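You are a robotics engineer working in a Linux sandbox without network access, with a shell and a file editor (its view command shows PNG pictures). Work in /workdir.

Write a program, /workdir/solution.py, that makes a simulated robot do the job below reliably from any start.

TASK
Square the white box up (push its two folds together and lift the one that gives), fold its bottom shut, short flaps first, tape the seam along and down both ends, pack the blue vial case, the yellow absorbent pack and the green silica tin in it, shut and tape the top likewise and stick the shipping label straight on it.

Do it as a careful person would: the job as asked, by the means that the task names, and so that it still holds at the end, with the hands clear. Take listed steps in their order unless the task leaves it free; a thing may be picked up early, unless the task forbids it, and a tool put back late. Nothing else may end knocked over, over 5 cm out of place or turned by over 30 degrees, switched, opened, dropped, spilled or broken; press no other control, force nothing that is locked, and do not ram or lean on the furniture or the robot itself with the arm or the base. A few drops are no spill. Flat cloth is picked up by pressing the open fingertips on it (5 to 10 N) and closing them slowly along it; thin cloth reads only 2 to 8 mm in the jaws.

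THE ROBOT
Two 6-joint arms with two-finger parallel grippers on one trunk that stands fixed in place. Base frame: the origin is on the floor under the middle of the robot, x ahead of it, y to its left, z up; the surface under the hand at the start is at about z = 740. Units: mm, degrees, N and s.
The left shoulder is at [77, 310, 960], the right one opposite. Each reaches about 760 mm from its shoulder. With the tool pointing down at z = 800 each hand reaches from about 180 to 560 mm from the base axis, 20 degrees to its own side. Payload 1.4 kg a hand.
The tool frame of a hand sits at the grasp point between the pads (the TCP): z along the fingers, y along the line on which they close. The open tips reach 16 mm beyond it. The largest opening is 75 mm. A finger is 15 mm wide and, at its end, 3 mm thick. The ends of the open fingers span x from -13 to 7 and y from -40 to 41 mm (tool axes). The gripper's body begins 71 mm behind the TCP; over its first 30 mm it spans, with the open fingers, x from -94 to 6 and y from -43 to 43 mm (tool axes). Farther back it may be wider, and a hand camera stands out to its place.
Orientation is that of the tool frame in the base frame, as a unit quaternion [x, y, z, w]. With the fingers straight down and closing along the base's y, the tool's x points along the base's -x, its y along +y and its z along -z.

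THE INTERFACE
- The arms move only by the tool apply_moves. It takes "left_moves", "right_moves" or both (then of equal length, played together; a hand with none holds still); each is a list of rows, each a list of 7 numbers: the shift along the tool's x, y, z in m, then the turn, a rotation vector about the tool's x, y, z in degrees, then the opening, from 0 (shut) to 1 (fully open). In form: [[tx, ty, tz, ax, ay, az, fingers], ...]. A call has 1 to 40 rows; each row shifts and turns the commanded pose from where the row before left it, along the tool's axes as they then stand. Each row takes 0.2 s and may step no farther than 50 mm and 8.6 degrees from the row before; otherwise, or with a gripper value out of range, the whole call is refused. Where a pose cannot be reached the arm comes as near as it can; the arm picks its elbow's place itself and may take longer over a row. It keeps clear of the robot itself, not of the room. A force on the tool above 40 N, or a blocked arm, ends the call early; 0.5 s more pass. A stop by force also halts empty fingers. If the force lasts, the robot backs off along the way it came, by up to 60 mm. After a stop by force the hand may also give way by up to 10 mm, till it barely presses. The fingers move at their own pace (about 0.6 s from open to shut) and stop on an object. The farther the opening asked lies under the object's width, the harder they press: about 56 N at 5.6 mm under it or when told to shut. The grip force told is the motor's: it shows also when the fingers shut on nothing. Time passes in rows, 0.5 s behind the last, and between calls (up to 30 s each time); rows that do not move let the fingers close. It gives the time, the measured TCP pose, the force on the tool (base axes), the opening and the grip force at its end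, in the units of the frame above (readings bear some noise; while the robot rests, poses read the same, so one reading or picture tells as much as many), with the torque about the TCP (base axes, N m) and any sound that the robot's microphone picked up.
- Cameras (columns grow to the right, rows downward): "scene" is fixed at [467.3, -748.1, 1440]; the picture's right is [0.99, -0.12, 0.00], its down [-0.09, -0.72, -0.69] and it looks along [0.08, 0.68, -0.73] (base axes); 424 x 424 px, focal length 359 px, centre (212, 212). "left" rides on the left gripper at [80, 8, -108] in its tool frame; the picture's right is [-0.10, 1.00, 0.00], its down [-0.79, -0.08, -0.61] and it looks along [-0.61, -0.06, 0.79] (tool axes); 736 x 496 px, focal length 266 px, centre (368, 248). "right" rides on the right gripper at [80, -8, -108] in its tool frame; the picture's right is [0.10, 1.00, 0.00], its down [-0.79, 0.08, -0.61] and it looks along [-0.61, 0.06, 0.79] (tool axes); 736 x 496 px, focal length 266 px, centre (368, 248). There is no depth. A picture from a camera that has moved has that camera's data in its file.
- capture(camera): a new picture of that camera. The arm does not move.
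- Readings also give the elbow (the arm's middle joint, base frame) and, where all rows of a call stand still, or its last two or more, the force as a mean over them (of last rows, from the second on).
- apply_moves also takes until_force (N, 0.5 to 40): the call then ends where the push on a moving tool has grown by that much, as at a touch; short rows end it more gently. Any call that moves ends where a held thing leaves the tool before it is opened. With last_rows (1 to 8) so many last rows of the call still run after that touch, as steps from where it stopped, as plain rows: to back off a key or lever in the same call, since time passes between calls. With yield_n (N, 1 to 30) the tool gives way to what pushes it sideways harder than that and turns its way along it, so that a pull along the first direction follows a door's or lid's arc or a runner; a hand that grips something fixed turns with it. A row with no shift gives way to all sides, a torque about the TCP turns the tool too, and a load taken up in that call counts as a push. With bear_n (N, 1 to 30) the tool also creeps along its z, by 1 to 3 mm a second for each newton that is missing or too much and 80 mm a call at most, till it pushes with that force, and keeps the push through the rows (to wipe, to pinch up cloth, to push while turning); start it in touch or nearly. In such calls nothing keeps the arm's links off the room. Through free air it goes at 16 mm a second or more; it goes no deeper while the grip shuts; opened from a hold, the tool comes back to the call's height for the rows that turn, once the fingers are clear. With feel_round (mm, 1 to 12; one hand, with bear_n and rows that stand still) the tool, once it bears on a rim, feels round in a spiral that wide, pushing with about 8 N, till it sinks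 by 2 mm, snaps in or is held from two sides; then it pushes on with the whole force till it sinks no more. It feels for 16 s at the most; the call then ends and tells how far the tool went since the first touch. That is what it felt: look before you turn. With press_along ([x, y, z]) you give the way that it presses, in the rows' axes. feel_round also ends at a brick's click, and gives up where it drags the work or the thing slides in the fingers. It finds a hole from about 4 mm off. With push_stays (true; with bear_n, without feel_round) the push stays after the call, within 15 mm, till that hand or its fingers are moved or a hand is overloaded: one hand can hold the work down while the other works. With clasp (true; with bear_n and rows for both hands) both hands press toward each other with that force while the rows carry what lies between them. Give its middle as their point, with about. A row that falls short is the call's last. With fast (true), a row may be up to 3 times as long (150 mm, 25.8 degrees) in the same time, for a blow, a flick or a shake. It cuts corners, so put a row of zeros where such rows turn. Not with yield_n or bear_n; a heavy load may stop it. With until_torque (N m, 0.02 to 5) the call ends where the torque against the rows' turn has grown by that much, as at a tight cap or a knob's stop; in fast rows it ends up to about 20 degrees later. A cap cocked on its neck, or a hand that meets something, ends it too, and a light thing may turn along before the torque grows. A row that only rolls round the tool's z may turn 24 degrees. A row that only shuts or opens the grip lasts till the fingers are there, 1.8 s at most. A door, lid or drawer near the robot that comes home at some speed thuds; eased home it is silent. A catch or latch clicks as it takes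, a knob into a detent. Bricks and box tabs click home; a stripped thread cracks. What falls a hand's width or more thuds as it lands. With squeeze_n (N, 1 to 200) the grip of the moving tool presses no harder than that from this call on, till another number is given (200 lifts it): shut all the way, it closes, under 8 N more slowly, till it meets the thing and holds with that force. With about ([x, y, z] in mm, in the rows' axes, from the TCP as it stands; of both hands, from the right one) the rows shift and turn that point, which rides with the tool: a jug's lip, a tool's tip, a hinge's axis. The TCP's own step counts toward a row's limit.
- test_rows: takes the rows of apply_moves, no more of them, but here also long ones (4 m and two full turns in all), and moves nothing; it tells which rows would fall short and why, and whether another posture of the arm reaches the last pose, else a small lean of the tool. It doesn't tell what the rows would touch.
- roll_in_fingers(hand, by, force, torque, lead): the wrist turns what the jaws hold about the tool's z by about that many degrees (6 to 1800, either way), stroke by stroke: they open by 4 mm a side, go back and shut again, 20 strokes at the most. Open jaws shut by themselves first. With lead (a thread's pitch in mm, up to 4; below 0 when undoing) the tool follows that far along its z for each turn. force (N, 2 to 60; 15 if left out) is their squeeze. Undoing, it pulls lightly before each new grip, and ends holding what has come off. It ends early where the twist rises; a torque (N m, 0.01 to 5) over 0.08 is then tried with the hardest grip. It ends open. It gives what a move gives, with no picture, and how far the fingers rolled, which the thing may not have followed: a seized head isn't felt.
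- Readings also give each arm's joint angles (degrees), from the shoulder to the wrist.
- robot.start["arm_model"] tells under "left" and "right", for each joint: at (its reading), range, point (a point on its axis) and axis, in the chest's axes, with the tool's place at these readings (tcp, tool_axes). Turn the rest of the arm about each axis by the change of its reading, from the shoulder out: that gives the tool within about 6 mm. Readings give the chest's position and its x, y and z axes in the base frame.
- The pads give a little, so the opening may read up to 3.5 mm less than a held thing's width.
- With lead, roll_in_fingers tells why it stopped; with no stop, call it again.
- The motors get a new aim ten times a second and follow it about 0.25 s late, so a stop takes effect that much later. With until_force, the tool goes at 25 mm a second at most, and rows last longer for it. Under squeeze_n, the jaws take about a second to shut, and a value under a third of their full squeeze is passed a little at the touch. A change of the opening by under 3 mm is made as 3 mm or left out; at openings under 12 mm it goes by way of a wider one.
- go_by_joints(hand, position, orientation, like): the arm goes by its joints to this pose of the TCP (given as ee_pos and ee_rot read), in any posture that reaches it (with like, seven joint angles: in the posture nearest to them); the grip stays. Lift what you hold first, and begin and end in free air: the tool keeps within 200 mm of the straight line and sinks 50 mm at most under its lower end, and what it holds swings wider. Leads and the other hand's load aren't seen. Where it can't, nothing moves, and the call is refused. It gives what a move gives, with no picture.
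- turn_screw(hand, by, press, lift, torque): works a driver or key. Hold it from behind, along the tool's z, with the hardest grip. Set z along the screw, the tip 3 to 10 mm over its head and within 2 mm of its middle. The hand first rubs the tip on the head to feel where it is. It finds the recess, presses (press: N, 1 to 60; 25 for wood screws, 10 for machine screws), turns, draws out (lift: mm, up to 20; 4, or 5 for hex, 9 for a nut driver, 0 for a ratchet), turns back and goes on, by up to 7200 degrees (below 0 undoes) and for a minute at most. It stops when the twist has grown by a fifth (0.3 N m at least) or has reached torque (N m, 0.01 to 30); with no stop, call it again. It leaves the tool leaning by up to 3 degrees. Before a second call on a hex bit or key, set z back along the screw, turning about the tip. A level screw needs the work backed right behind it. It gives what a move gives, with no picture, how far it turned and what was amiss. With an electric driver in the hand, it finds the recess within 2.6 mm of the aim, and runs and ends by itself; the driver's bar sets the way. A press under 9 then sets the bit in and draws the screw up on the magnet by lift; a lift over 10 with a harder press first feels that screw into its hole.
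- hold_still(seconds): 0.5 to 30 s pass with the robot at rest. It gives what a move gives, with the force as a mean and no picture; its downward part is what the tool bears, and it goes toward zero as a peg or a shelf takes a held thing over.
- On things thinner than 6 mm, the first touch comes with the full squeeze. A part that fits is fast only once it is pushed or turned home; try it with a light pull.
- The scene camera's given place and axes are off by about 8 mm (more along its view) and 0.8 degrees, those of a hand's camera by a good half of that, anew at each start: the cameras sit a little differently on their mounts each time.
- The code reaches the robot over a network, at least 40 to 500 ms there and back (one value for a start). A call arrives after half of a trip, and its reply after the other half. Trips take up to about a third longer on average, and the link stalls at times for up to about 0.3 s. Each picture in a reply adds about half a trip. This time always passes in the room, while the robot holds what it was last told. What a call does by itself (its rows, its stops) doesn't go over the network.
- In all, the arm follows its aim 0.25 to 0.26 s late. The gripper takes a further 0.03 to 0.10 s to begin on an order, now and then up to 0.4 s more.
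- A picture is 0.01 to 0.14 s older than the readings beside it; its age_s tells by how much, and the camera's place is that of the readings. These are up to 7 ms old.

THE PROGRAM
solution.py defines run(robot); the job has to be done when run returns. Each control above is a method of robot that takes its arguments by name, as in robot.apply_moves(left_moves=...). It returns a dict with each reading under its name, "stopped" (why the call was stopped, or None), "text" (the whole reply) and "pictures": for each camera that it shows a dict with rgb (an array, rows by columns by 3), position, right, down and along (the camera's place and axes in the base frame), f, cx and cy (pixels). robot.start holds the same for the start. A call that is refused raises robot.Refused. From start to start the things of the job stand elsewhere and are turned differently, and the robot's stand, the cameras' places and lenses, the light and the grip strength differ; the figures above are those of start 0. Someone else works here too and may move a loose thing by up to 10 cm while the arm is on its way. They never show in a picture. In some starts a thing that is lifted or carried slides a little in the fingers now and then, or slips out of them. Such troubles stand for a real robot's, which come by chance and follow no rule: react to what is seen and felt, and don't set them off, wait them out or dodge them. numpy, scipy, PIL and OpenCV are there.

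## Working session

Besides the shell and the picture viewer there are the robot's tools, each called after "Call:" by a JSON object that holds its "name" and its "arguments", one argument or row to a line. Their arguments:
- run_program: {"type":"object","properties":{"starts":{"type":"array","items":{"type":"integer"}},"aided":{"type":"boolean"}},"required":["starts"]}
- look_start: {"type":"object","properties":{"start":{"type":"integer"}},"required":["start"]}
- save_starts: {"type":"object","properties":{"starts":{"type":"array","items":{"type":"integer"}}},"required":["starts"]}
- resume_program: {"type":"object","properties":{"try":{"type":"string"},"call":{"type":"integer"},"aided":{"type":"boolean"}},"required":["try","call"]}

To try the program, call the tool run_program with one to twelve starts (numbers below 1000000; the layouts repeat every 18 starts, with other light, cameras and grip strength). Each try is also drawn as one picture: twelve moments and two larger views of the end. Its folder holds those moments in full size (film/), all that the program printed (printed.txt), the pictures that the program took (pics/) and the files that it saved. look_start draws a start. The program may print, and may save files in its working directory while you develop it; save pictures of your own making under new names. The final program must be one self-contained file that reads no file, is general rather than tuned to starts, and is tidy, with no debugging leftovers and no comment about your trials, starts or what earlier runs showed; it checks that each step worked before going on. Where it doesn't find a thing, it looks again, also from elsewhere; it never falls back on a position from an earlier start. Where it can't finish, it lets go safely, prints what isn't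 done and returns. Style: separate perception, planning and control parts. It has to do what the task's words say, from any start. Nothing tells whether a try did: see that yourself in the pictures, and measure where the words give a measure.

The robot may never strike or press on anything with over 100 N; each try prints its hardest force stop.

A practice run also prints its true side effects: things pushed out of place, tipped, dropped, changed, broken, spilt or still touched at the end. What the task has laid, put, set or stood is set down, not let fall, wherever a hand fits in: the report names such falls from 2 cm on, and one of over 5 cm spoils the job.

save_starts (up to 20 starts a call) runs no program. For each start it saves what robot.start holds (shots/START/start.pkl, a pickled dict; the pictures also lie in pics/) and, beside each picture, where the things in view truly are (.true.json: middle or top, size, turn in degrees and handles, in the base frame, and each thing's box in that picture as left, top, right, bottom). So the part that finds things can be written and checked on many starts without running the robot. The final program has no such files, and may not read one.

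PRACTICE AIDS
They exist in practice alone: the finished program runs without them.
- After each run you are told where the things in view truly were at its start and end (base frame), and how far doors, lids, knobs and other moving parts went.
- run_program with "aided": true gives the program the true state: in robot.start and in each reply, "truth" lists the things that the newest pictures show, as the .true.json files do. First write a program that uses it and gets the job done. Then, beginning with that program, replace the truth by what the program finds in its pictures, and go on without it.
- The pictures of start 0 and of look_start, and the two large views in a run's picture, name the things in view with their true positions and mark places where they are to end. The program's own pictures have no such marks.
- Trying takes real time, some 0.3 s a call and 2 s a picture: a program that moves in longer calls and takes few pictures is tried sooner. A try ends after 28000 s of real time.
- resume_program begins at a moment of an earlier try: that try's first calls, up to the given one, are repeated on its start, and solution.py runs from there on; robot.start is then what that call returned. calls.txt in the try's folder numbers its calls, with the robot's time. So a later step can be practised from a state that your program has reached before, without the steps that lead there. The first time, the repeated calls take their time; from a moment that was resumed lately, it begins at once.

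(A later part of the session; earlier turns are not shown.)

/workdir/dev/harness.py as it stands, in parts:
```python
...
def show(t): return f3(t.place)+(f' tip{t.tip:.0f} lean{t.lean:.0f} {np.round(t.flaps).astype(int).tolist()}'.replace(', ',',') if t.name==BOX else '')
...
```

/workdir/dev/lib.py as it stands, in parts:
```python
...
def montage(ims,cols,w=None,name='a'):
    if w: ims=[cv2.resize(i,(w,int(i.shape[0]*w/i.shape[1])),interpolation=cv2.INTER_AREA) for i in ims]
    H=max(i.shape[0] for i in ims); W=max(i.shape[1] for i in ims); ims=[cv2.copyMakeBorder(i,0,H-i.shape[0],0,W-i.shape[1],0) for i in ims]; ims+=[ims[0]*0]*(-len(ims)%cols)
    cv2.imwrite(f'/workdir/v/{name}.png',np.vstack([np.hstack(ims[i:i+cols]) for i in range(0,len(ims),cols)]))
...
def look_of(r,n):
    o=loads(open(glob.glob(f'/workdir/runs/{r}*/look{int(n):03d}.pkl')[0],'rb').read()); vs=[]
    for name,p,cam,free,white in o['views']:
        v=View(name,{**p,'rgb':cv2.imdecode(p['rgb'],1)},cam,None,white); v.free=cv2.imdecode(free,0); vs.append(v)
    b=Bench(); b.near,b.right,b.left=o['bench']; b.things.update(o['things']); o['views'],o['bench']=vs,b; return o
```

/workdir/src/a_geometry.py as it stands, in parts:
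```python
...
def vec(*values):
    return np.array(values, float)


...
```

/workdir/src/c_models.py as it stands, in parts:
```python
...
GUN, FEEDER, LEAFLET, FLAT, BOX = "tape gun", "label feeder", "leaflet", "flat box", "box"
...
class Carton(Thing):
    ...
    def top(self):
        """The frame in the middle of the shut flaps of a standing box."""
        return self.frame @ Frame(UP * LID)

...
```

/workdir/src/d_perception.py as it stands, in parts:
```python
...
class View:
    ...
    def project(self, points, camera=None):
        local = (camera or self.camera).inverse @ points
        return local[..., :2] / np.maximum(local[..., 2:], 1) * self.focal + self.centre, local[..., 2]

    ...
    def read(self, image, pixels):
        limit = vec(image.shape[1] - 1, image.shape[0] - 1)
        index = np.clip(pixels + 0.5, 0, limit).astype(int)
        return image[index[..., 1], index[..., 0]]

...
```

```bash
cd /workdir && cat src/d_perception.py
```

```text
# ======================================================================================
# Perception
# ======================================================================================

CAMERAS = (*HANDS, "scene")

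# Hue, its half range, and the least and greatest saturation, after white balance.
TINTS = {"table": (31, 13, 0.17, 0.44), "orange": (27, 9, 0.48, 1), "yellow": (46, 9, 0.42, 1),
         "red": (2, 14, 0.36, 1), "green": (138, 25, 0.25, 1), "blue": (225, 20, 0.36, 1)}


class View:
    """A picture, with the frame of its camera (right, down, along) and the robot's place in it."""

    def __init__(self, name, picture, camera, robot, white, nearest=110):
        self.name, self.picture, self.rgb = name, picture, picture["rgb"]
        self.camera, self.white, self.nearest = camera, white, nearest
        self.focal, self.centre = picture["f"], vec(picture["cx"], picture["cy"]) - 0.5
        self.free = np.ones(self.rgb.shape[:2], np.uint8)
        for pixel, depth, radius in zip(*self.project(robot.centres), robot.radii) if robot else ():
            if depth > radius + 12 and np.abs(pixel).max() < 3000:
                size = (radius + 6) * self.focal / np.sqrt(depth ** 2 - radius ** 2) + 2
                cv2.circle(self.free, tuple(pixel.astype(int).tolist()), int(size), 0, -1)
        self.free[:3] = self.free[-3:] = self.free[:, :3] = self.free[:, -3:] = 0
        self._maps = {}

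    def project(self, points, camera=None):
        local = (camera or self.camera).inverse @ points
        return local[..., :2] / np.maximum(local[..., 2:], 1) * self.focal + self.centre, local[..., 2]

    def rays(self, pixels):
        """Directions in the camera's own axes."""
        pixels = np.atleast_2d(pixels)
        return unit(np.column_stack([(pixels - self.centre) / self.focal, np.ones(len(pixels))]))

    def read(self, image, pixels):
        limit = vec(image.shape[1] - 1, image.shape[0] - 1)
        index = np.clip(pixels + 0.5, 0, limit).astype(int)
        return image[index[..., 1], index[..., 0]]

    def unhidden(self, points, blocks):
        """Which points no block hides."""
        shown = np.ones(len(points), bool)
        reach = 1 - 3.0 / np.linalg.norm(points - self.camera.p, axis=1)
        for frame, half in blocks:
            start = frame.inverse @ self.camera.p
            step = frame.inverse @ points - start + 1e-9
            half = np.maximum(half - 1.0, 0.01)
            a, b = (-half - start) / step, (half - start) / step
            enter, leave = np.minimum(a, b).max(1), np.maximum(a, b).min(1)
            shown &= ~((enter < leave) & (enter < reach) & (leave > 0))
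        return shown

    def shows(self, points, blocks=()):
        pixels, depth = self.project(points)
        return (depth > self.nearest) & (self.read(self.free, pixels) > 0) & self.unhidden(points, blocks)

    @cached_property
    def hsv(self):
        smooth = cv2.GaussianBlur((self.rgb / self.white).astype(np.float32), (0, 0), 0.8)
        hsv = cv2.cvtColor(smooth, cv2.COLOR_RGB2HSV)
        hsv[..., 2] /= np.percentile(hsv[..., 2], 97)
        return hsv

    @cached_property
    def tones(self):
        """The picture on a scale on which steps in the shade count nearly as much as lit ones."""
        return cv2.GaussianBlur(np.log(self.rgb.astype(np.float32) + 40), (0, 0), 0.7)

    def coloured(self, colour):
        if colour not in self._maps:
            hue, saturation, value = self.hsv.transpose(2, 0, 1)
            if colour in TINTS:
                middle, span, low, high = TINTS[colour]
                mask = (np.abs(wrap(hue - middle)) < span) & (saturation > low) & (saturation <= high) & (value > 0.1)
            else:
                mask = {"white": (saturation < 0.15) & (value > 0.68), "dark": value < 0.38,
                        "grey": (saturation < 0.17) & (value > 0.2)}[colour]
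            self._maps[colour] = mask & (self.free > 0)
        return self._maps[colour]

    def likeness(self, colour, blur):
        """1 on this colour, -1 on bare table, 0 where the picture tells nothing."""
        if (colour, blur) not in self._maps:
            image = self.coloured(colour).astype(np.float32) - self.coloured("table")
            self._maps[colour, blur] = cv2.GaussianBlur(image, (0, 0), blur)
        return self._maps[colour, blur]

    def edge_field(self, blur):
        """The edges of the picture, smeared out, as vectors at twice their direction."""
        if blur not in self._maps:
            dx, dy = (cv2.Sobel(self.tones, -1, *order) / 8 for order in ((1, 0), (0, 1)))
            field = np.dstack([(dy * dy - dx * dx).mean(2), -2 * (dx * dy).mean(2)])
            power = np.linalg.norm(field, axis=2)
            strongest = cv2.dilate(power, np.ones((5, 5), np.uint8))
            field *= (self.free / (strongest + 0.02 ** 2))[..., None]
            self._maps[blur] = cv2.GaussianBlur(field, (0, 0), blur) * np.hypot(1, 1.1 * blur)
        return self._maps[blur]

    def crossings(self, points, tangents, reach):
        """Looks across each edge of a model for the edge in the picture.

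        Gives where it is, the direction across it, and whether one was found.
        """
        pixels = self.project(points)[0]
        along = unit(self.project(points + tangents)[0] - pixels + 1e-9)
        across = along[:, ::-1] * (1, -1)
        steps = np.arange(-reach - 1, reach + 1.01, 0.5)
        profile = 0
        for beside in (-1.5, 0, 1.5):
            where = (pixels + along * beside)[:, None] + across[:, None] * steps[:, None]
            profile += cv2.remap(self.tones, where.astype(np.float32), None, cv2.INTER_LINEAR,
                                 borderMode=cv2.BORDER_REPLICATE) / 3
        slope = np.sqrt(((profile[:, 2:] - profile[:, :-2]) ** 2).mean(2))
        before, here, after = slope[:, :-2], slope[:, 1:-1], slope[:, 2:]
        worth = np.where((here >= before) & (here > after) & (here > 0.014),
                         np.sqrt(here) * np.exp(-(steps[2:-2] / reach) ** 2), 0)
        best = np.arange(len(points)), worth.argmax(1)
        fraction = (after - before)[best] / (2 * (2 * here - before - after)[best] + 1e-9)
        offset = steps[2:-2][best[1]] + 0.5 * np.clip(fraction, -1, 1)
        return pixels + across * offset[:, None], across, worth[best] > 0

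    @cached_property
    def features(self):
        sift = cv2.SIFT_create(1200, contrastThreshold=0.02)
        points, words = sift.detectAndCompute(cv2.cvtColor(self.rgb, cv2.COLOR_RGB2GRAY), self.free)
        if words is None:
            return np.zeros((0, 3)), np.zeros((0, 128))
        return self.rays(np.array([p.pt for p in points]) - 0.25), np.sqrt(words / words.sum(1, keepdims=True))


# --- fitting models to views ----------------------------------------------------------

def edge_match(view, points, tangents, blur):
    """How well the picture has an edge, running the same way, at each point."""
    pixels = view.project(points)[0]
    x, y = np.moveaxis(unit(view.project(points + tangents)[0] - pixels + 1e-9), -1, 0)
    field = view.read(view.edge_field(blur), pixels)
    return np.minimum(field[..., 0] * (x * x - y * y) + field[..., 1] * 2 * x * y, 1)


def skin_match(view, points, colours, blur):
    """How well the picture has the right colour at each point."""
    pixels, match = view.project(points)[0], np.zeros(points.shape[:-1])
    for colour in set(colours):
        match[..., colours == colour] = view.read(view.likeness(colour, blur), pixels[..., colours == colour, :])
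    return match


def agreement(model, views, blocks=(), blur=1):
    """A score by which to choose among models of the same thing."""
    blocks, total = [*model.blocks, *blocks], 0.0
    for view in views:
        edges, skin = view.shows(model.edges, blocks), view.shows(model.skin, blocks)
        total += (edge_match(view, model.edges[edges], model.tangents[edges], blur) - 0.2).sum()
        total += np.minimum(skin_match(view, model.skin[skin], model.colours[skin], blur), 0.2).sum()
    return total


def nudged(frame, values):
    return frame @ Frame((values[0], values[1], 0), rot_z(values[2]))


def search(form, guess, reach, turn, views, blocks=()):
    """The frame, shifted and turned in its own plane from a guess, in which a form suits the views best."""
    random, placed = np.random.default_rng(0), form.at(guess)
    blocks = [*placed.blocks, *blocks]
    seen = [(view, *(random.permutation(np.flatnonzero(view.unhidden(points, blocks)))[:most]
                     for points, most in ((placed.edges, 120), (placed.skin, 60)))) for view in views]

    def score(trials, blur):
        turns, total = np.array([rot_z(-angle) for angle in trials[:, 2]]) @ guess.R.T, np.zeros(len(trials))
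        places = (guess @ (trials * vec(1, 1, 0)))[:, None]
        for view, edges, skin in seen:
            total += edge_match(view, places + form.edges[edges] @ turns, form.tangents[edges] @ turns, blur).sum(1)
            total += skin_match(view, places + form.skin[skin] @ turns, form.colours[skin], blur).sum(1)
        return total

    limits = vec(reach, reach, turn)
    width = limits / 4
    trials = np.vstack([ZERO, random.uniform(-1, 1, (200 + 8 * int(reach + turn), 3)) * limits])
    for blur in (7, 4, 4, 2, 1):
        best = trials[np.argsort(-score(trials, blur))[:10]]
        trials = np.vstack([best, np.repeat(best, 16, 0) + random.normal(0, 1, (160, 3)) * width])
        width = width / 2
    return nudged(guess, best[0])


def edge_pairs(model, view, blocks, reach):
    """The edge points that the view shows and has an edge for, with that edge, and how many it shows."""
    shown = np.flatnonzero(view.shows(model.edges, [*model.blocks, *blocks]))
    if not len(shown):
        return shown, np.zeros((0, 2)), np.zeros((0, 2)), 0
    pixels, across, found = view.crossings(model.edges[shown], model.tangents[shown], reach)
    return shown[found], pixels[found], across[found], len(shown)


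def refine(build, spreads, views, blocks=()):
    """Fits the numbers that build a model, all nought at first, to the edges in the views."""
    values = np.zeros(len(spreads))
    for reach in (6, 4, 3):
        model = build(values)
        pairs = [(view, *edge_pairs(model, view, blocks, reach)[:3]) for view in views]
        slopes = np.dstack([build(values + step * 0.1).edges - model.edges for step in np.eye(len(values))]) * 10

        def misfit(change):
            edges = model.edges + slopes @ change
            return np.concatenate([((view.project(edges[index])[0] - pixels) * across).sum(1)
                                   for view, index, pixels, across in pairs])

        values = values + robust_step(misfit, values, spreads, reach / 2.5)
    return values


def robust_step(misfit, values, spreads, scale):
    """The change of the values that makes the misfits small, giving large ones little weight."""
    count, base = len(values), misfit(0 * values)
    slopes = np.column_stack([misfit(step * 0.01) - base for step in np.eye(count)]) * 100
    prior, change = 1 / np.asarray(spreads, float) ** 2, np.zeros(count)
    for _ in range(6):
        weights = 0.15 / (1 + ((base + slopes @ change) / scale) ** 2) ** 2
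        change = -np.linalg.solve(slopes.T * weights @ slopes + np.diag(prior),
                                  slopes.T @ (weights * base) + prior * values)
    return change


# The shares of a model's edges that must be found in the views to accept it, and to look no further.
LIKELY, SURE = 0.56, 0.78


def support(model, views, blocks=()):
    """The share of a model's edges that the views bear out, and how many they show.

    The share is none if its colours are amiss; grey does not count, as it takes on the table's tint in the shade.
    """
    blocks, misses, shown, likeness = [*model.blocks, *blocks], [], 0, []
    for view in views:
        index, pixels, across, count = edge_pairs(model, view, blocks, 4)
        misses += list(np.abs(((view.project(model.edges[index])[0] - pixels) * across).sum(1)))
        shown += count
        skin = view.shows(model.skin, blocks) & (model.colours != "grey")
        likeness += list(skin_match(view, model.skin[skin], model.colours[skin], 1))
    found = np.clip((4.0 - np.array(misses)) / 2.8, 0, 1).sum()
    return found / max(shown, 25) * (np.sum(likeness) >= 0.3 * len(likeness)), shown


def share_coloured(points, colour, views, blocks):
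    """The share of the points, as often as they are seen, that have a colour; None if hardly any is seen."""
    seen = np.concatenate([view.read(view.coloured(colour), view.project(points[view.shows(points, blocks)])[0])
                           for view in views])
    return seen.mean() if len(seen) > len(points) / 3 else None


def locate(form, guess, reach, turn, views, blocks=()):
    found = search(form, guess, reach, turn, views, blocks) if reach else guess
    if reach > 40 or turn > 30:
        found = search(form, found, 20, 15, views, blocks)
    return nudged(found, refine(lambda values: form.at(nudged(found, values)), (8, 8, 8), views, blocks))


def fit_thing(guess, reach, turn, views, blocks):
    if guess.name == BOX:
        return fit_carton(guess, reach, turn, views, blocks)
    return guess.at(locate(guess.form, guess.place, reach, 1 if guess.name == TIN else turn, views, blocks))


def fit_carton(guess, reach, turn, views, blocks):
    """The box near a guess, with the lean of its walls and the angles of the flaps that are ajar."""
    def best(cartons):
        return max(cartons, key=lambda carton: agreement(carton.model, views, blocks))

    loose = not guess.bottom_shut and guess.flaps != SHUT
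    leans = guess.lean + (vec(-24, -12, 0, 12, 24) if loose and guess.tip == 90 else vec(0))
    cartons = [replace(guess, lean=lean) for lean in leans]
    found = best(c.at(locate(c.form, c.place, reach, turn, views, blocks)) for c in cartons)
    ajar = np.isin(guess.flaps, (0, 90), invert=True)
    for flap in np.eye(4)[ajar]:
        found = best(replace(found, flaps=tuple(np.minimum(found.flaps + flap * change, 96)))
                     for change in range(-28, 29, 4))

    def build(values):
        return replace(found, place=nudged(found.place, values), lean=found.lean + values[3] * loose,
                       flaps=tuple(found.flaps + values[4:] * ajar))

    return build(refine(lambda values: build(values).model, (6, 6, 4, 4, 4, 4, 4, 4), views, blocks))


def fit_across(model, direction, views, blocks):
    """How far in a direction a model has to be shifted to suit the views, if it does so anywhere near."""
    shifted = {shift: model.at(Frame(direction * shift)) for shift in range(-30, 31)}
    best = max(shifted, key=lambda shift: agreement(shifted[shift], views, blocks, 2))
    return best if support(shifted[best], views, blocks)[0] > LIKELY else None


# --- calibration ----------------------------------------------------------------------

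# How far an arm's joint readings and its camera's place and turn may be off, and how much
# further the camera may stray in any one posture.
ARM_SPREADS = vec(0.7, 0.6, 0.6, 1.5, 2, 2.5, 0.8, 0.8, 1.5, 0.3, 0.3, 0.3)
STRAY_SPREADS = vec(1.2, 1.2, 1.2, 0.18, 0.18, 0.18)


def adjusted(frame, values):
    return frame @ Frame(values[:3], rot(values[3:]))


def align_camera(views, model, spreads, blocks=()):
    """The true frame of the camera that took these views, from a model whose place is known."""
    given = views[0].camera

    def score(values):
        for view in views:
            view.camera = adjusted(given, values)
        return sum(edge_match(view, model.edges, model.tangents, 2).sum() for view in views)

    values = max(np.random.default_rng(0).normal(0, 1.3, (600, 6)) * spreads, key=score)
    for reach in (6, 4, 3, 3):
        score(values)
        pairs = [(view, *edge_pairs(model, view, blocks, reach)[:3]) for view in views]

        def misfit(change):
            camera = adjusted(given, values + change)
            return 2 * np.concatenate([((view.project(model.edges[index], camera)[0] - pixels) * across).sum(1)
                                       for view, index, pixels, across in pairs])

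        values = values + robust_step(misfit, values, spreads, reach)
    score(values)
    return views[0].camera


def mount_from_fingers(hand, views):
    """Where a hand's camera sits, from the open fingers, which alone stay put in its pictures."""
    blend = np.percentile([view.rgb for view in views], 70, axis=0).astype(np.uint8)
    view = View(hand, {**views[0].picture, "rgb": blend}, camera_mount(hand), None, views[0].white, 25)
    return align_camera([view], fingers_model(), vec(3, 3, 5.5, 0.3, 0.3, 0.3))


def matched_rays(views):
    """Pairs of rays from two views to the same feature, with the numbers of the views."""
    numbers, rays = [], []
    for (i, a), (j, b) in combinations(enumerate(view.features for view in views), 2):
        if min(len(a[0]), len(b[0])) > 2:
            distance = 2 - 2 * a[1] @ b[1].T
            nearest, rows = np.argpartition(distance, 1, axis=1), np.arange(len(distance))
            clear = distance[rows, nearest[:, 0]] < 0.6 * distance[rows, nearest[:, 1]]
            clear &= distance.argmin(0)[nearest[:, 0]] == rows
            numbers += [(i, j)] * clear.sum()
            rays.append(np.stack([a[0][clear], b[0][nearest[clear, 0]]], axis=1))
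    every = len(numbers) // 3000 + 1
    return np.array(numbers)[::every], np.concatenate(rays)[::every]


class Calibration:
    """Finds the errors of the joint readings from the hands' views of the same features and things."""

    def __init__(self, views, readings, mounts):
        self.views, self.readings, self.mounts = views, readings, mounts
        self.numbers, self.rays = matched_rays(views)
        self.errors = np.zeros(24 + 6 * len(views))
        self.spreads = np.concatenate([ARM_SPREADS, ARM_SPREADS, np.tile(STRAY_SPREADS, len(views))])

    def result(self, hand, errors=None):
        """The offsets of the arm's joints and the mount of its camera."""
        own = (self.errors if errors is None else errors)[12 * HANDS.index(hand):][:12]
        return own[:6], adjusted(self.mounts[hand], own[6:])

    def _cameras(self, errors):
        arms = {hand: self.result(hand, errors) for hand in HANDS}
        return [adjusted(tool_at(view.name, q + arms[view.name][0]) @ arms[view.name][1], stray)
                for view, q, stray in zip(self.views, self.readings, errors[24:].reshape(-1, 6))]

    def _ray_misfit(self, cameras):
        places, turns = np.array([c.p for c in cameras]), np.array([c.R for c in cameras])
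        a, b = np.einsum("nkij,nkj->kni", turns[self.numbers], self.rays)
        base = unit(places[self.numbers[:, 0]] - places[self.numbers[:, 1]])
        size = np.sqrt((np.cross(a, base) ** 2 + np.cross(b, base) ** 2).sum(1))
        return (np.cross(a, b) * base).sum(1) / size * self.views[0].focal

    def _correct(self, change):
        self.errors = self.errors + change
        for view, camera in zip(self.views, self._cameras(self.errors)):
            view.camera = camera

    def fit_features(self):
        for scale in (30, 14, 6, 3):
            self._correct(robust_step(lambda change: self._ray_misfit(self._cameras(self.errors + change)) * 4 / scale,
                                      self.errors, self.spreads, 4))

    def fit_things(self, things):
        """Adds the edges of things of known size, which fix the height; gives the things anew."""
        shifts, count = np.zeros(3 * len(things)), len(self.errors)

        def placed(values):
            return [thing.at(nudged(thing.place, v)) for thing, v in zip(things, values.reshape(-1, 3))]

        def model(values):
            return joined(*(thing.model for thing in placed(values)))

        for reach in (9, 6, 4, 3, 3):
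            pairs = [edge_pairs(model(shifts), view, TRUNK, reach)[:3] for view in self.views]

            def misfit(change):
                cameras, edges = self._cameras(self.errors + change[:count]), model(shifts + change[count:]).edges
                return np.concatenate([3 * self._ray_misfit(cameras)] + [
                    1.5 * ((view.project(edges[index], camera)[0] - pixels) * across).sum(1)
                    for view, camera, (index, pixels, across) in zip(self.views, cameras, pairs)])

            change = robust_step(misfit, np.concatenate([self.errors, shifts]),
                                 np.concatenate([self.spreads, np.full(len(shifts), 20)]), reach)
            self._correct(change[:count])
            shifts = shifts + change[count:]
        return placed(shifts)


def white_of(views):
    """The colour that a camera gives to the box, the brightest thing in the middle of the table."""
    grid = np.array(list(product(range(330, 640, 6), range(-300, 300, 6), [TABLE])))
    tints = []
    for view in views:
        shades = view.read(view.rgb, view.project(grid[view.shows(grid)])[0]).astype(float)
        if len(shades) > 300:
            bright = np.median(shades[shades[:, 2] >= np.percentile(shades[:, 2], 85)], axis=0)
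            tints.append(bright / bright.mean())
    return np.median(tints, axis=0) if tints else np.ones(3)


# --- finding things on the table ------------------------------------------------------

GRID_X, GRID_Y = np.arange(220, 900, 5), np.arange(-760, 800, 5)
GRID = np.array(list(product(GRID_X, GRID_Y, [TABLE]))).reshape(len(GRID_X), len(GRID_Y), 3)
# By which colours, at what height and over what width a thing is first made out, and how far
# from there and from straight it is then sought.
CLUES = {FLAT: (["white"], 9, 250, 50, 45), CASE: (["blue"], 15, 60, 30, 90), PACK: (["yellow"], 12, 60, 30, 90),
         TIN: (["green"], 15, 40, 30, 1), GUN: (["orange", "red"], 30, 110, 30, 180),
         FEEDER: (["dark"], 0, 100, 60, 45), LEAFLET: (["grey"], 0, 250, 130, 20),
         BOX: (["grey"], 0, 160, 70, 45)}


def colour_map(views, colours, height):
    """For each spot of the grid, the share of the views in which it has one of these colours."""
    points = GRID.reshape(-1, 3) + UP * height
    votes, seen = np.zeros(len(points)), np.zeros(len(points))
    for view in views:
        shown, pixels = view.shows(points, TRUNK), view.project(points)[0]
        votes += shown * sum(view.read(view.coloured(colour), pixels) for colour in colours)
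        seen += shown
    return (votes / (seen + 0.3)).reshape(GRID.shape[:2])


class Bench:
    """What is known of the table and of the things on it."""

    def __init__(self):
        self.things = {}
        self.near, self.right, self.left = GRID_X[0], GRID_Y[0], GRID_Y[-1]

    @property
    def table(self):
        return block((self.near + 400, (self.left + self.right) / 2, TABLE - 50), (800, self.left - self.right, 100))

    @property
    def fixtures(self):
        """The trunk, and the wall that may stand at the table's left edge."""
        return [*TRUNK, block((self.near + 200, self.left + 90, TABLE + 400), (1400, 200, 1000))]

    def blocks(self, *without):
        """Everything that stands on the table or about it."""
        return self.fixtures + [b for name, thing in self.things.items() if name not in without for b in thing.model.blocks]

    def put(self, thing):
        self.things[thing.name] = thing

    def inset(self, points):
        """How far points lie inside the table's edges."""
        x, y = points[..., 0], points[..., 1]
        return np.minimum(x - self.near, np.minimum(y - self.right, self.left - y))

    def measure_table(self, views):
        bare = colour_map(views, ["table"], 0) > 0.45
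        rows, columns = np.flatnonzero(bare.sum(1) > 30), np.flatnonzero(bare.sum(0) > 12)
        if not len(rows) or not len(columns):
            raise Trouble("the table is not to be seen")
        self.near, self.right, self.left = GRID_X[rows[0]], GRID_Y[columns[0]], GRID_Y[columns[-1]]

    def spot(self, name, views):
        """Where on the table the thing's colours show best, if anywhere."""
        colours, height, width = CLUES[name][:3]
        within = self.inset(GRID) > 25 * (name in (FEEDER, LEAFLET, BOX))
        if name in (FLAT, BOX, LEAFLET):
            within &= (GRID[..., 0] > 700) if name == LEAFLET else (GRID[..., 0] < 640)
        share = cv2.GaussianBlur(colour_map(views, colours, height) * within, (0, 0), width / 15)
        return GRID.reshape(-1, 3)[share.argmax()] if share.max() > 0.2 else None

    def find(self, name, views, others=()):
        """Looks for a thing as it is expected, then anywhere, also in the other states given.

        Tells whether it was found.
        """
        blocks, known = self.blocks(name), self.things.get(name)

        def guesses():
            if known:
                yield [(known, 0, 0), (known, 20, 8)]
                yield [(thing, 105, 25) for thing in (known, *others)]
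            spot = self.spot(name, views)
            if spot is not None:
                place = level(750 if name == LEAFLET else spot[0], spot[1], known.place.yaw if known else 0)
                yield [(thing.at(place), *CLUES[name][3:]) for thing in (known or Thing(name, place), *others)]

        best, most = None, 0
        for group in guesses():
            for guess in group:
                thing = fit_thing(*guess, views, blocks)
                share, shown = support(thing.model, views, blocks)
                if share > LIKELY and (share - 0.45) * shown > 1.1 * most:
                    best, most, sure = thing, (share - 0.45) * shown, share > SURE
            if best and sure:
                break
        if best:
            self.put(best)
        return bool(best)

    def review(self, views, *without):
        """Finds anew the things that the views show to have left their places."""
        for name, thing in list(self.things.items()):
            if name not in without and name in LOOSE:
                share, shown = support(thing.model, views, self.blocks(name))
                if shown > 25 and share < LIKELY:
                    self.find(name, views)


class Eyes:
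    """Takes pictures and knows where the cameras truly are."""

    def __init__(self, robot, arms):
        self.robot, self.arms = robot, arms
        self.mounts = {hand: camera_mount(hand) for hand in HANDS}
        self.white = {name: np.ones(3) for name in CAMERAS}
        self.scene = None

    def look(self, *names, hiding=HANDS):
        """Views from the cameras named, or from all, without the parts in which the hiding arms show."""
        robot = balls(*(arm_shape(hand, self.arms.joints(hand), self.arms.width(hand) / FULL_OPENING)
                        for hand in hiding))
        views = []
        for name in names or CAMERAS:
            picture = self.robot.capture(camera=name)["pictures"][name]
            if name in HANDS:
                camera = self.arms.tool(name) @ self.mounts[name]
            else:
                camera = self.scene or Frame(picture["position"], axes(picture["along"], picture["right"]))
            views.append(View(name, picture, camera, robot, self.white[name]))
        return views

    def calibrate(self, views, readings, bench):
        """From the survey's views and the joint readings that go with those of the hands."""
        of = {name: [view for view in views if view.name == name] for name in CAMERAS}
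        self.white = {name: white_of(of[name]) for name in CAMERAS}
        for view in views:
            view.white = self.white[view.name]
        close = [view for view in views if view.name in HANDS]
        fit = Calibration(close, readings, {hand: mount_from_fingers(hand, of[hand]) for hand in HANDS})
        fit.fit_features()
        spots = {name: bench.spot(name, close) for name in (FLAT, *ITEM_SIZE)}
        rough = [fit_thing(Thing(name, level(*spot[:2], 0)), *CLUES[name][3:], close[::3], TRUNK)
                 for name, spot in spots.items() if spot is not None]
        if not rough:
            raise Trouble("neither the box nor what goes in it is to be seen")
        for thing in fit.fit_things(rough):
            bench.put(thing)
        self.mounts = {hand: fit.result(hand)[1] for hand in HANDS}
        self.arms.recalibrate({hand: fit.result(hand)[0] for hand in HANDS})
        bench.measure_table(close)
        for name in MODELS:
            if not bench.find(name, close):
                bench.things.pop(name, None)
        known = joined(*(thing.model for thing in bench.things.values()))
        self.scene = align_camera(of["scene"], known, vec(6, 6, 10, 0.7, 0.7, 0.7), TRUNK)
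```

```bash
cd /workdir && export OMP_NUM_THREADS=1; ls runs/086_start4 runs/086_start4/film; cat dev/vl.py; python dev/vl.py 086 509 524 -n -w 560
```

```text
runs/086_start4:
calls.txt
cp_10.pkl
cp_11.pkl
cp_12.pkl
film
film.png
look445.pkl
look452.pkl
look456.pkl
look464.pkl
look472.pkl
look478.pkl
look482.pkl
look488.pkl
look489.pkl
look509.pkl
look513.pkl
look524.pkl
moves.txt
pics
printed.txt
solution.py

runs/086_start4/film:
00_718s.png
01_805s.png
02_849s.png
03_946s.png
04_966s.png
05_993s.png
06_1012s.png
07_1051s.png
08_1083s.png
09_1176s.png
10_1184s.png
11_1201s.png
"""vl.py RUN N [N..] [-w width] [-c cams] [-n]: the views of a look, with what was believed before it"""
exec(open('/workdir/dev/lib.py').read())
A=sys.argv[1:]
def opt(k,d):
    if k in A: i=A.index(k); v=A[i+1]; del A[i:i+2]; return v
    return d
w=int(opt('-w',480)); cams=opt('-c','lrs'); cols=int(opt('-k',len(cams))); bare='-n' in A; A=[a for a in A if a!='-n']; ims=[]
for n in A[1:]:
    o=look_of(A[0],n); ts=list(o['things'].values())+[l.thing.at(o['tools'][h]@l.grasp.inverse) for h,l in o['load'].items() if l]
    m=joined(*(t.model for t in ts))
    for v in o['views']:
        if v.name[0] in cams:
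            im=v.rgb[:,:,::-1].copy() if bare else overlay(v,m)
            if v.name=='scene': im=cv2.resize(im[110:340,50:391],(736,496),interpolation=cv2.INTER_CUBIC)
            cv2.putText(im,f'{n}{v.name[0]}',(5,25),0,0.9,(0,255,255),2); ims.append(im)
montage(ims,cols,w)
```

View /workdir/v/a.png

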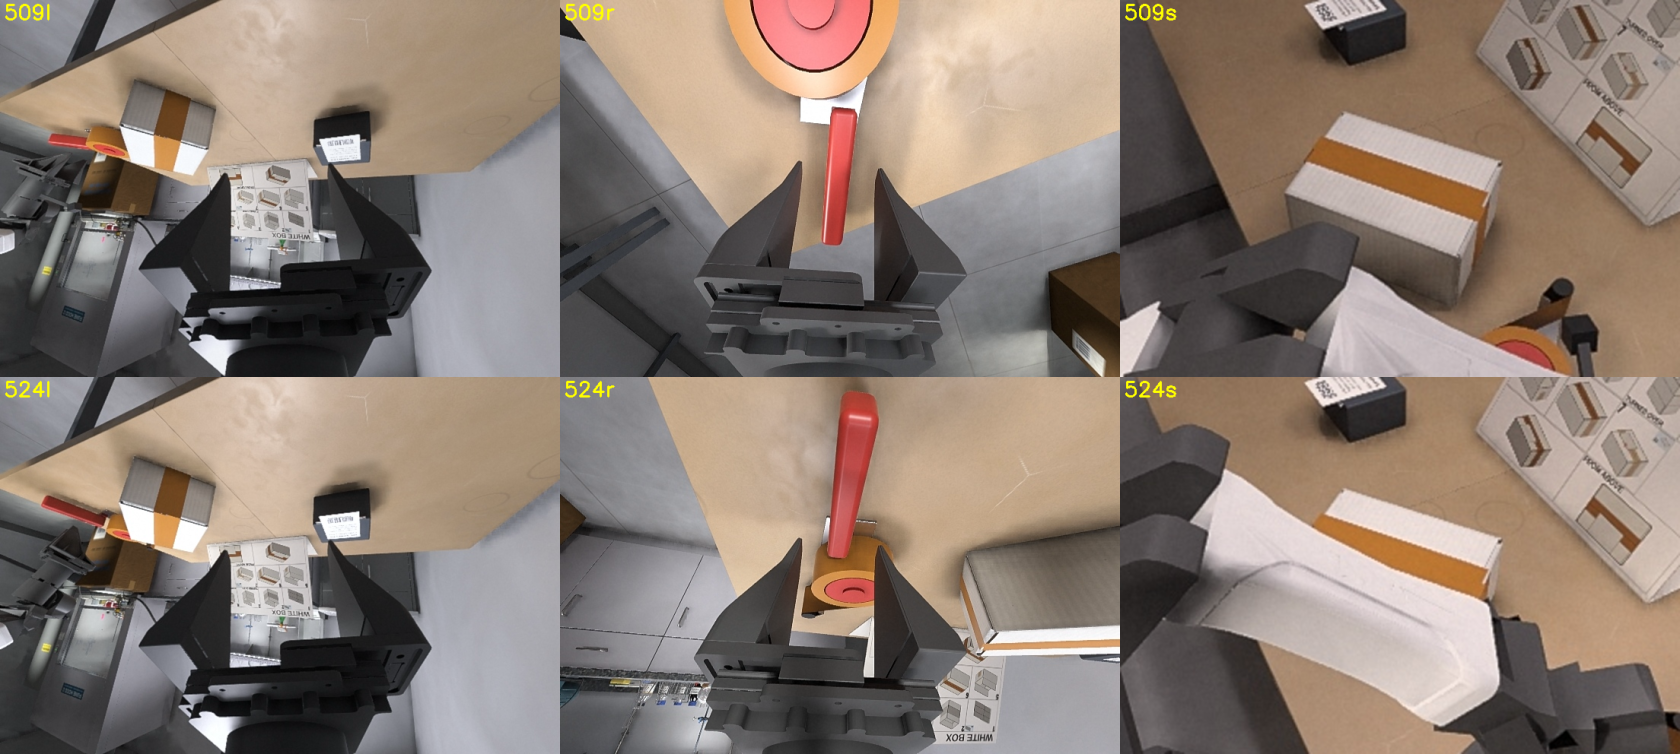

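```bash
cd /workdir && grep -E "^(49[0-9]|50[0-9]) " runs/086_start4/moves.txt | cut -c1-260; tail -30 runs/086_start4/printed.txt | cut -c1-200
```

```text
490 tape 1r | l at [452 -90 941] off [-2.2 -1.1 -1.5] 0d ask [0 0 0] push [-1 1 1] F [-5 5 -2] w 74.9 | r at [609 -289 821] off [-0.8 -2.7 3. ] 1d ask [0 0 0] push [5 4 2] F [-5 2 -5] w 21.8
491 tape 31r | l at [464 -105 846] off [-5.5 3.3 -9.3] 2d ask [0 0 -26] push [-2 2 -19] F [0 1 28] w 74.4
492 tape 26r | r at [584 -258 832] off [-5.9 0.7 -0.1] 1d ask [-3 4 0] push [2 7 4] F [2 -3 -6] w 21.8
494 tape 55r | r at [522 -178 858] off [1.5 -6.4 2.6] 1d ask [0 0 -6] push [6 5 -9] F [4 -2 2] w 21.8
496 tape 52r | l at [516 -90 846] off [-6.4 2.4 -12.1] 2d ask [0 0 -28] push [0 5 -26] F [1 0 26] w 43.9 | r at [522 -178 858] off [0.8 -6.4 1.9] 1d ask [0 0 -6] push [6 5 -9] F [2 0 2] w 21.8
499 tape 108r | r at [428 -60 798] off [-3.5 6.4 2.7] 2d ask [3 -4 0] push [5 -4 4] F [-3 5 -1] w 21.8
500 tape 25r | r at [428 -60 792] off [-0.8 7.4 6.9] 2d ask [2 -3 0] push [13 -2 -6] F [-4 6 -5] w 21.8
501 tape 21r | l at [516 -90 881] off [-2.2 0.7 -4.3] 0d ask [0 0 0] push [0 2 0] F [0 0 -2] w 43.9 | r at [416 -44 891] off [-1.1 -0.4 4.1] 1d ask [0 0 0] push [5 1 0] F [0 -1 -5] w 21.8
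502 park_gun 14r | l at [319 222 984] off [-0.4 0.5 -2.7] 1d ask [0 0 0] push [-3 2 6] F [0 0 -1] w 75.0
503 park_gun 38r | r at [498 -498 807] off [-1.7 -4.7 6.2] 1d ask [0 0 0] push [5 6 -4] F [-4 2 -3] w 21.8
504 put_down 12r | r at [498 -498 747] off [-2. -3.5 7. ] 1d ask [0 0 0] push [5 6 -5] F [-6 4 -3] w 21.8
505 put_down 2r | r at [498 -498 747] off [-2. -3.7 6.1] 1d ask [0 0 0] push [4 4 -9] F [2 0 1] w 52.8
506 put_down 7r | r at [488 -515 819] off [-0.6 -1.6 2.1] 1d ask [0 0 0] push [2 1 -3] F [-1 0 -1] w 52.8
 taping ->(505,-173,132) w3.6 4s  xtures/0@finish27=4
 shifting  w1.6 1s  
  [445] box (420,2,89) tip0 lean0 [90,90,0,0] T (420,-3,88) z792 tip0 wall88 rt88 lt86 lb90 rb90 bb90 fb90 1s
  [452] box (510,-161,128) tip0 lean0 [90,90,0,0] T (506,-164,128) z792 tip0 wall88 rt88 lt86 lb90 rb90 bb90 fb90 1s
 taping  w5.3 3s  arms@finish24=4 held@finish21=5
 bending  w1.0 1s  
  [456] box (510,-160,127) tip0 lean0 [90,90,0,0] T (506,-164,128) z792 tip0 wall88 rt88 lt86 rb90 bb90 1s
 bending  w0.8 1s  
  [464] box (510,-159,127) tip0 lean0 [90,90,40,0] T (508,-164,127) z792 tip0 wall88 rt88 lt86 bb90 bt33 1s
 folding_long  w0.7 0s  
  [472] box (508,-161,127) tip0 lean0 [90,90,29,36] T (503,-168,127) z792 tip0 wall88 rt88 lt88 rb90 bb90 bt33 ft34 3s
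  [478] box (504,-157,128) tip0 lean0 [90,90,48,45] T (500,-160,128) z792 tip0 wall88 rt88 lt88 rb90 bb90 bt47 ft48 3s
 taking_gun  w0.0 0s  
  [482] pe gun (512,-414,62) T (511,-420,59) z769 1s
 taping  w4.6 5s  arms@finish24=4 held@finish21=5 xtures/0@finish27=3
  [489] box (506,-159,128) tip0 lean0 [90,90,47,44] T (500,-160,128) z792 tip0 wall88 rt88 lt88 rb90 bt47 ft48 2s
  [492] heard rip, snap, rip stopped None
  [493] heard rip, rip stopped None
  [494] heard rip, rip stopped None
  [497] heard rip, rip, rip, rip stopped None
  [498] heard rip, rip stopped None
  [499] heard rip, rip stopped None
  [500] heard snap, rip, snap stopped None
  [509] pe gun (512,-415,62) T (509,-420,61) z769 1s
== 11 call 509 t=1176
   put the tape gun back
 returning_gun  w0.0 0s  
  [513] pe gun (514,-414,62) T (509,-420,61) z769 1s
  [524] pe gun (577,-430,10) T (567,-434,9) z769 1s
== 12 call 524 t=1200
```

```bash
cd /workdir && export OMP_NUM_THREADS=1; cat dev/lib.py | head -60; cat > dev/t.py <<'E'
exec(open('/workdir/dev/lib.py').read())
ims=[]
def crop(o,name,c,r=70):
    v=[v for v in o['views'] if v.name==name][0]; p=v.project(o['things'][BOX].top@vec(*c))[0].astype(int)
    im=cv2.getRectSubPix(v.rgb[:,:,::-1].copy(),(2*r,2*r),(float(p[0]),float(p[1])))
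    ims.append(cv2.resize(im,(520,520),interpolation=cv2.INTER_CUBIC))
o=look_of('086','509'); crop(o,'left',(100,0,-30)); crop(o,'scene',(-90,0,-10),35)
o=look_of('086','513'); crop(o,'right',(-112,0,-30),80)
o=look_of('086','524'); crop(o,'right',(-112,0,-30),80)
montage(ims,4,420)
E
python dev/t.py; grep -h heard runs/08[23]*/printed.txt | head -30
```

```text
import pickle,glob,time,sys
for f in sorted(glob.glob('/workdir/src/[a-y]_*.py')): exec(compile(open(f).read(),f,'exec'))
exec(open('/workdir/dev/harness.py').read())
np.set_printoptions(precision=1,suppress=True,linewidth=200)
def given(p): return Frame(p['position'],np.column_stack([p['right'],p['down'],p['along']]))
def mkview(p,white=np.ones(3)):
    c=p['cam']; robot=balls(*(arm_shape(h,p['q'][h],p['w'][h]/75) for h in HANDS))
    return View(c,p,given(p) if c=='scene' else tool_at(c,p['q'][c])@camera_mount(c),robot,white)
def truth_of(log):
    T={}
    for p in log:
        t=p['truth'] or []; t=t['things'] if isinstance(t,dict) else t
        for x in t: T[x['name']]=x
    return T
def true_frames(T):
    o={}
    for n,k,d in ((CASE,CASE,0),(PACK,PACK,0),(TIN,TIN,0),(GUN,'red tape gun',0),(FEEDER,'label feeder',90)):
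        if k in T: o[n]=level(*T[k]['centre'][:2],T[k]['yaw']+d)
    if GUN in o: o[GUN]=o[GUN]@Frame((37.5,8.5,0))
    if 'white box' in T: o[FLAT]=level(*T['white box']['centre'][:2],T['white box']['yaw']+90)@Frame((0,-75,0))
    if 'box leaflet' in T: o[LEAFLET]=level(*T['box leaflet']['centre'][:2],T['box leaflet']['yaw']+90)@Frame((-96.5,0,0))
    return o
def overlay(view,model,blocks=(),scale=1):
    im=cv2.resize(view.rgb[:,:,::-1],None,fx=scale,fy=scale,interpolation=cv2.INTER_CUBIC); m=cv2.resize(view.free,im.shape[1::-1])==0; im[m]=(im[m]*0.7+[60,0,0]).astype(np.uint8)
    s=view.shows(model.edges,[*model.blocks,*blocks]); u=(view.project(model.edges[s])[0]+.5)*scale-.5
    for x in u: cv2.circle(im,tuple((x*16).astype(int).tolist()),20,(255,0,255),-1,cv2.LINE_AA,4)
    return im
def montage(ims,cols,w=None,name='a'):
    if w: ims=[cv2.resize(i,(w,int(i.shape[0]*w/i.shape[1])),interpolation=cv2.INTER_AREA) for i in ims]
    H=max(i.shape[0] for i in ims); W=max(i.shape[1] for i in ims); ims=[cv2.copyMakeBorder(i,0,H-i.shape[0],0,W-i.shape[1],0) for i in ims]; ims+=[ims[0]*0]*(-len(ims)%cols)
    cv2.imwrite(f'/workdir/v/{name}.png',np.vstack([np.hstack(ims[i:i+cols]) for i in range(0,len(ims),cols)]))
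def diff(a,b,period=360): return np.r_[(a.p-b.p)[:2],wrap(a.yaw-b.yaw,period)]

def look_of(r,n):
    o=loads(open(glob.glob(f'/workdir/runs/{r}*/look{int(n):03d}.pkl')[0],'rb').read()); vs=[]
    for name,p,cam,free,white in o['views']:
        v=View(name,{**p,'rgb':cv2.imdecode(p['rgb'],1)},cam,None,white); v.free=cv2.imdecode(free,0); vs.append(v)
    b=Bench(); b.near,b.right,b.left=o['bench']; b.things.update(o['things']); o['views'],o['bench']=vs,b; return o
  [251] heard rip, rip stopped None
  [253] heard rip, rip, rip stopped None
  [254] heard rip, rip stopped None
  [259] heard rip, rip, rip stopped None
  [261] heard rip, rip, rip stopped None
  [263] heard rip stopped None
  [271] heard rip stopped None
  [273] heard rip, rip stopped None
  [275] heard snap stopped None
  [248] heard rip, rip stopped None
  [249] heard rip, rip stopped None
  [250] heard rip, rip stopped None
  [253] heard rip, rip, rip, rip stopped None
  [254] heard rip, rip stopped None
  [255] heard rip, rip stopped None
  [256] heard snap stopped None
```

View /workdir/v/a.png

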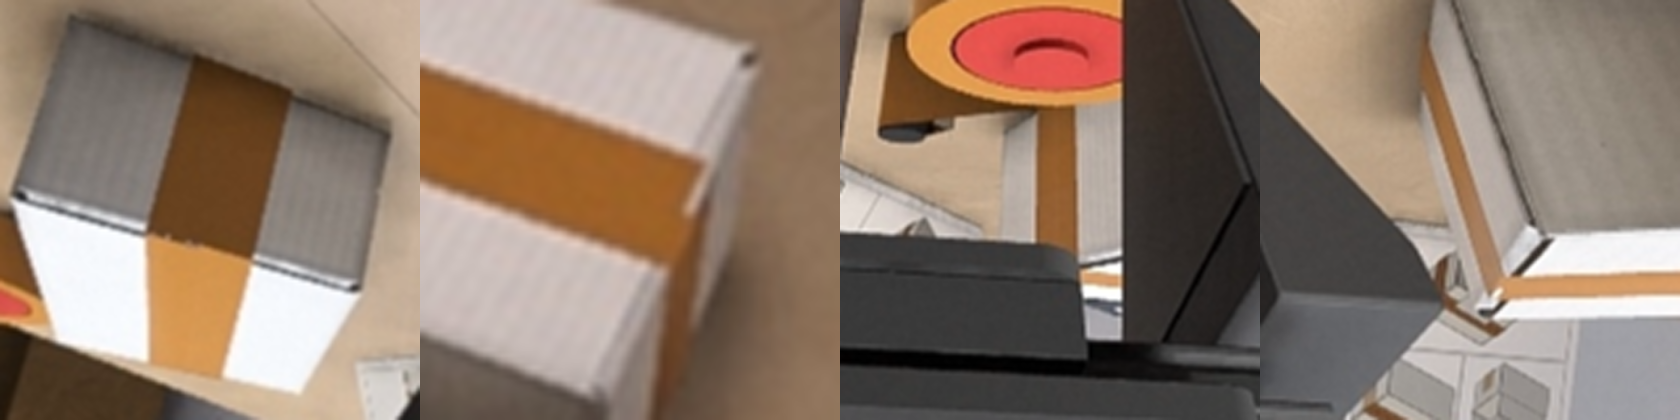

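```bash
cd /workdir && export OMP_NUM_THREADS=1; cat > dev/t.py <<'E'
exec(open('/workdir/dev/lib.py').read())
o=look_of('086','524')
for k,v in o['truth'].items():
    if 'flap' in k or 'wall' in k: continue
    print(k,{a:b for a,b in v.items() if a not in('name','box','n')})
ims=[]
def crop(o,name,c,r=70):
    v=[v for v in o['views'] if v.name==name][0]; p=v.project(o['things'][FEEDER].place@vec(*c))[0].astype(int)
    im=cv2.getRectSubPix(v.rgb[:,:,::-1].copy(),(2*r,2*r),(float(p[0]),float(p[1])))
    ims.append(cv2.resize(im,(520,520),interpolation=cv2.INTER_CUBIC))
crop(o,'left',(0,0,50),55); crop(o,'scene',(0,0,50),35)
v=[v for v in o['views'] if v.name=='scene'][0]; p=v.project(o['things'][LEAFLET].place@vec(60,0,130))[0]
ims.append(cv2.resize(cv2.getRectSubPix(v.rgb[:,:,::-1].copy(),(150,150),(float(p[0]),float(p[1]))),(520,520),interpolation=cv2.INTER_CUBIC))
montage(ims,3,420)
print(show(o['things'][FEEDER]),show(o['things'][BOX]),show(o['things'][LEAFLET]))
E
python dev/t.py
```

```text
white box {'centre': [560.0, -112.0, 792.0], 'size': [220.0, 101.0, 4.0], 'yaw': -53.0, 'tilt': 90, 'foot_top_z': [742.0, 843.0]}
white box inside {'top': [504.0, -162.0, 748.0], 'size': [208.0, 138.0], 'yaw': -54.0}
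yellow absorbent pack {'centre': [474.0, -185.0, 762.0], 'size': [90.0, 52.0, 30.0], 'yaw': 130.0, 'tilt': 0, 'foot_top_z': [747.0, 777.0]}
green silica tin {'centre': [517.0, -139.0, 803.0], 'size': [48.0, 48.0, 36.0], 'yaw': 51.0, 'tilt': 0, 'foot_top_z': [785.0, 821.0]}
shipping label {'centre': [615.0, 240.0, 815.0], 'size': [76.0, 114.0, 0.0], 'yaw': -90.0, 'tilt': 0, 'foot_top_z': [814.0, 816.0]}
label feeder {'centre': [641.0, 240.0, 777.0], 'size': [120.0, 118.0, 75.0], 'yaw': -90.0, 'tilt': 0, 'foot_top_z': [740.0, 815.0]}
red tape gun {'centre': [531.0, -448.0, 769.0], 'size': [307.0, 125.0, 58.0], 'yaw': 9.0, 'tilt': 0, 'foot_top_z': [740.0, 798.0], 'handles': [[442.0, -480.0, 769.0]]}
box leaflet {'centre': [889.0, -100.0, 873.0], 'size': [420.0, 193.0, 265.0], 'yaw': -90.0, 'tilt': 0, 'foot_top_z': [740.0, 1005.0]}
blue vial case {'centre': [542.0, -135.0, 766.0], 'size': [85.0, 50.0, 38.0], 'yaw': -46.0, 'tilt': 0, 'foot_top_z': [747.0, 785.0]}
(638,249,1) (506,-159,128) tip0 lean0 [90,90,90,90] (799,-88,0)
```

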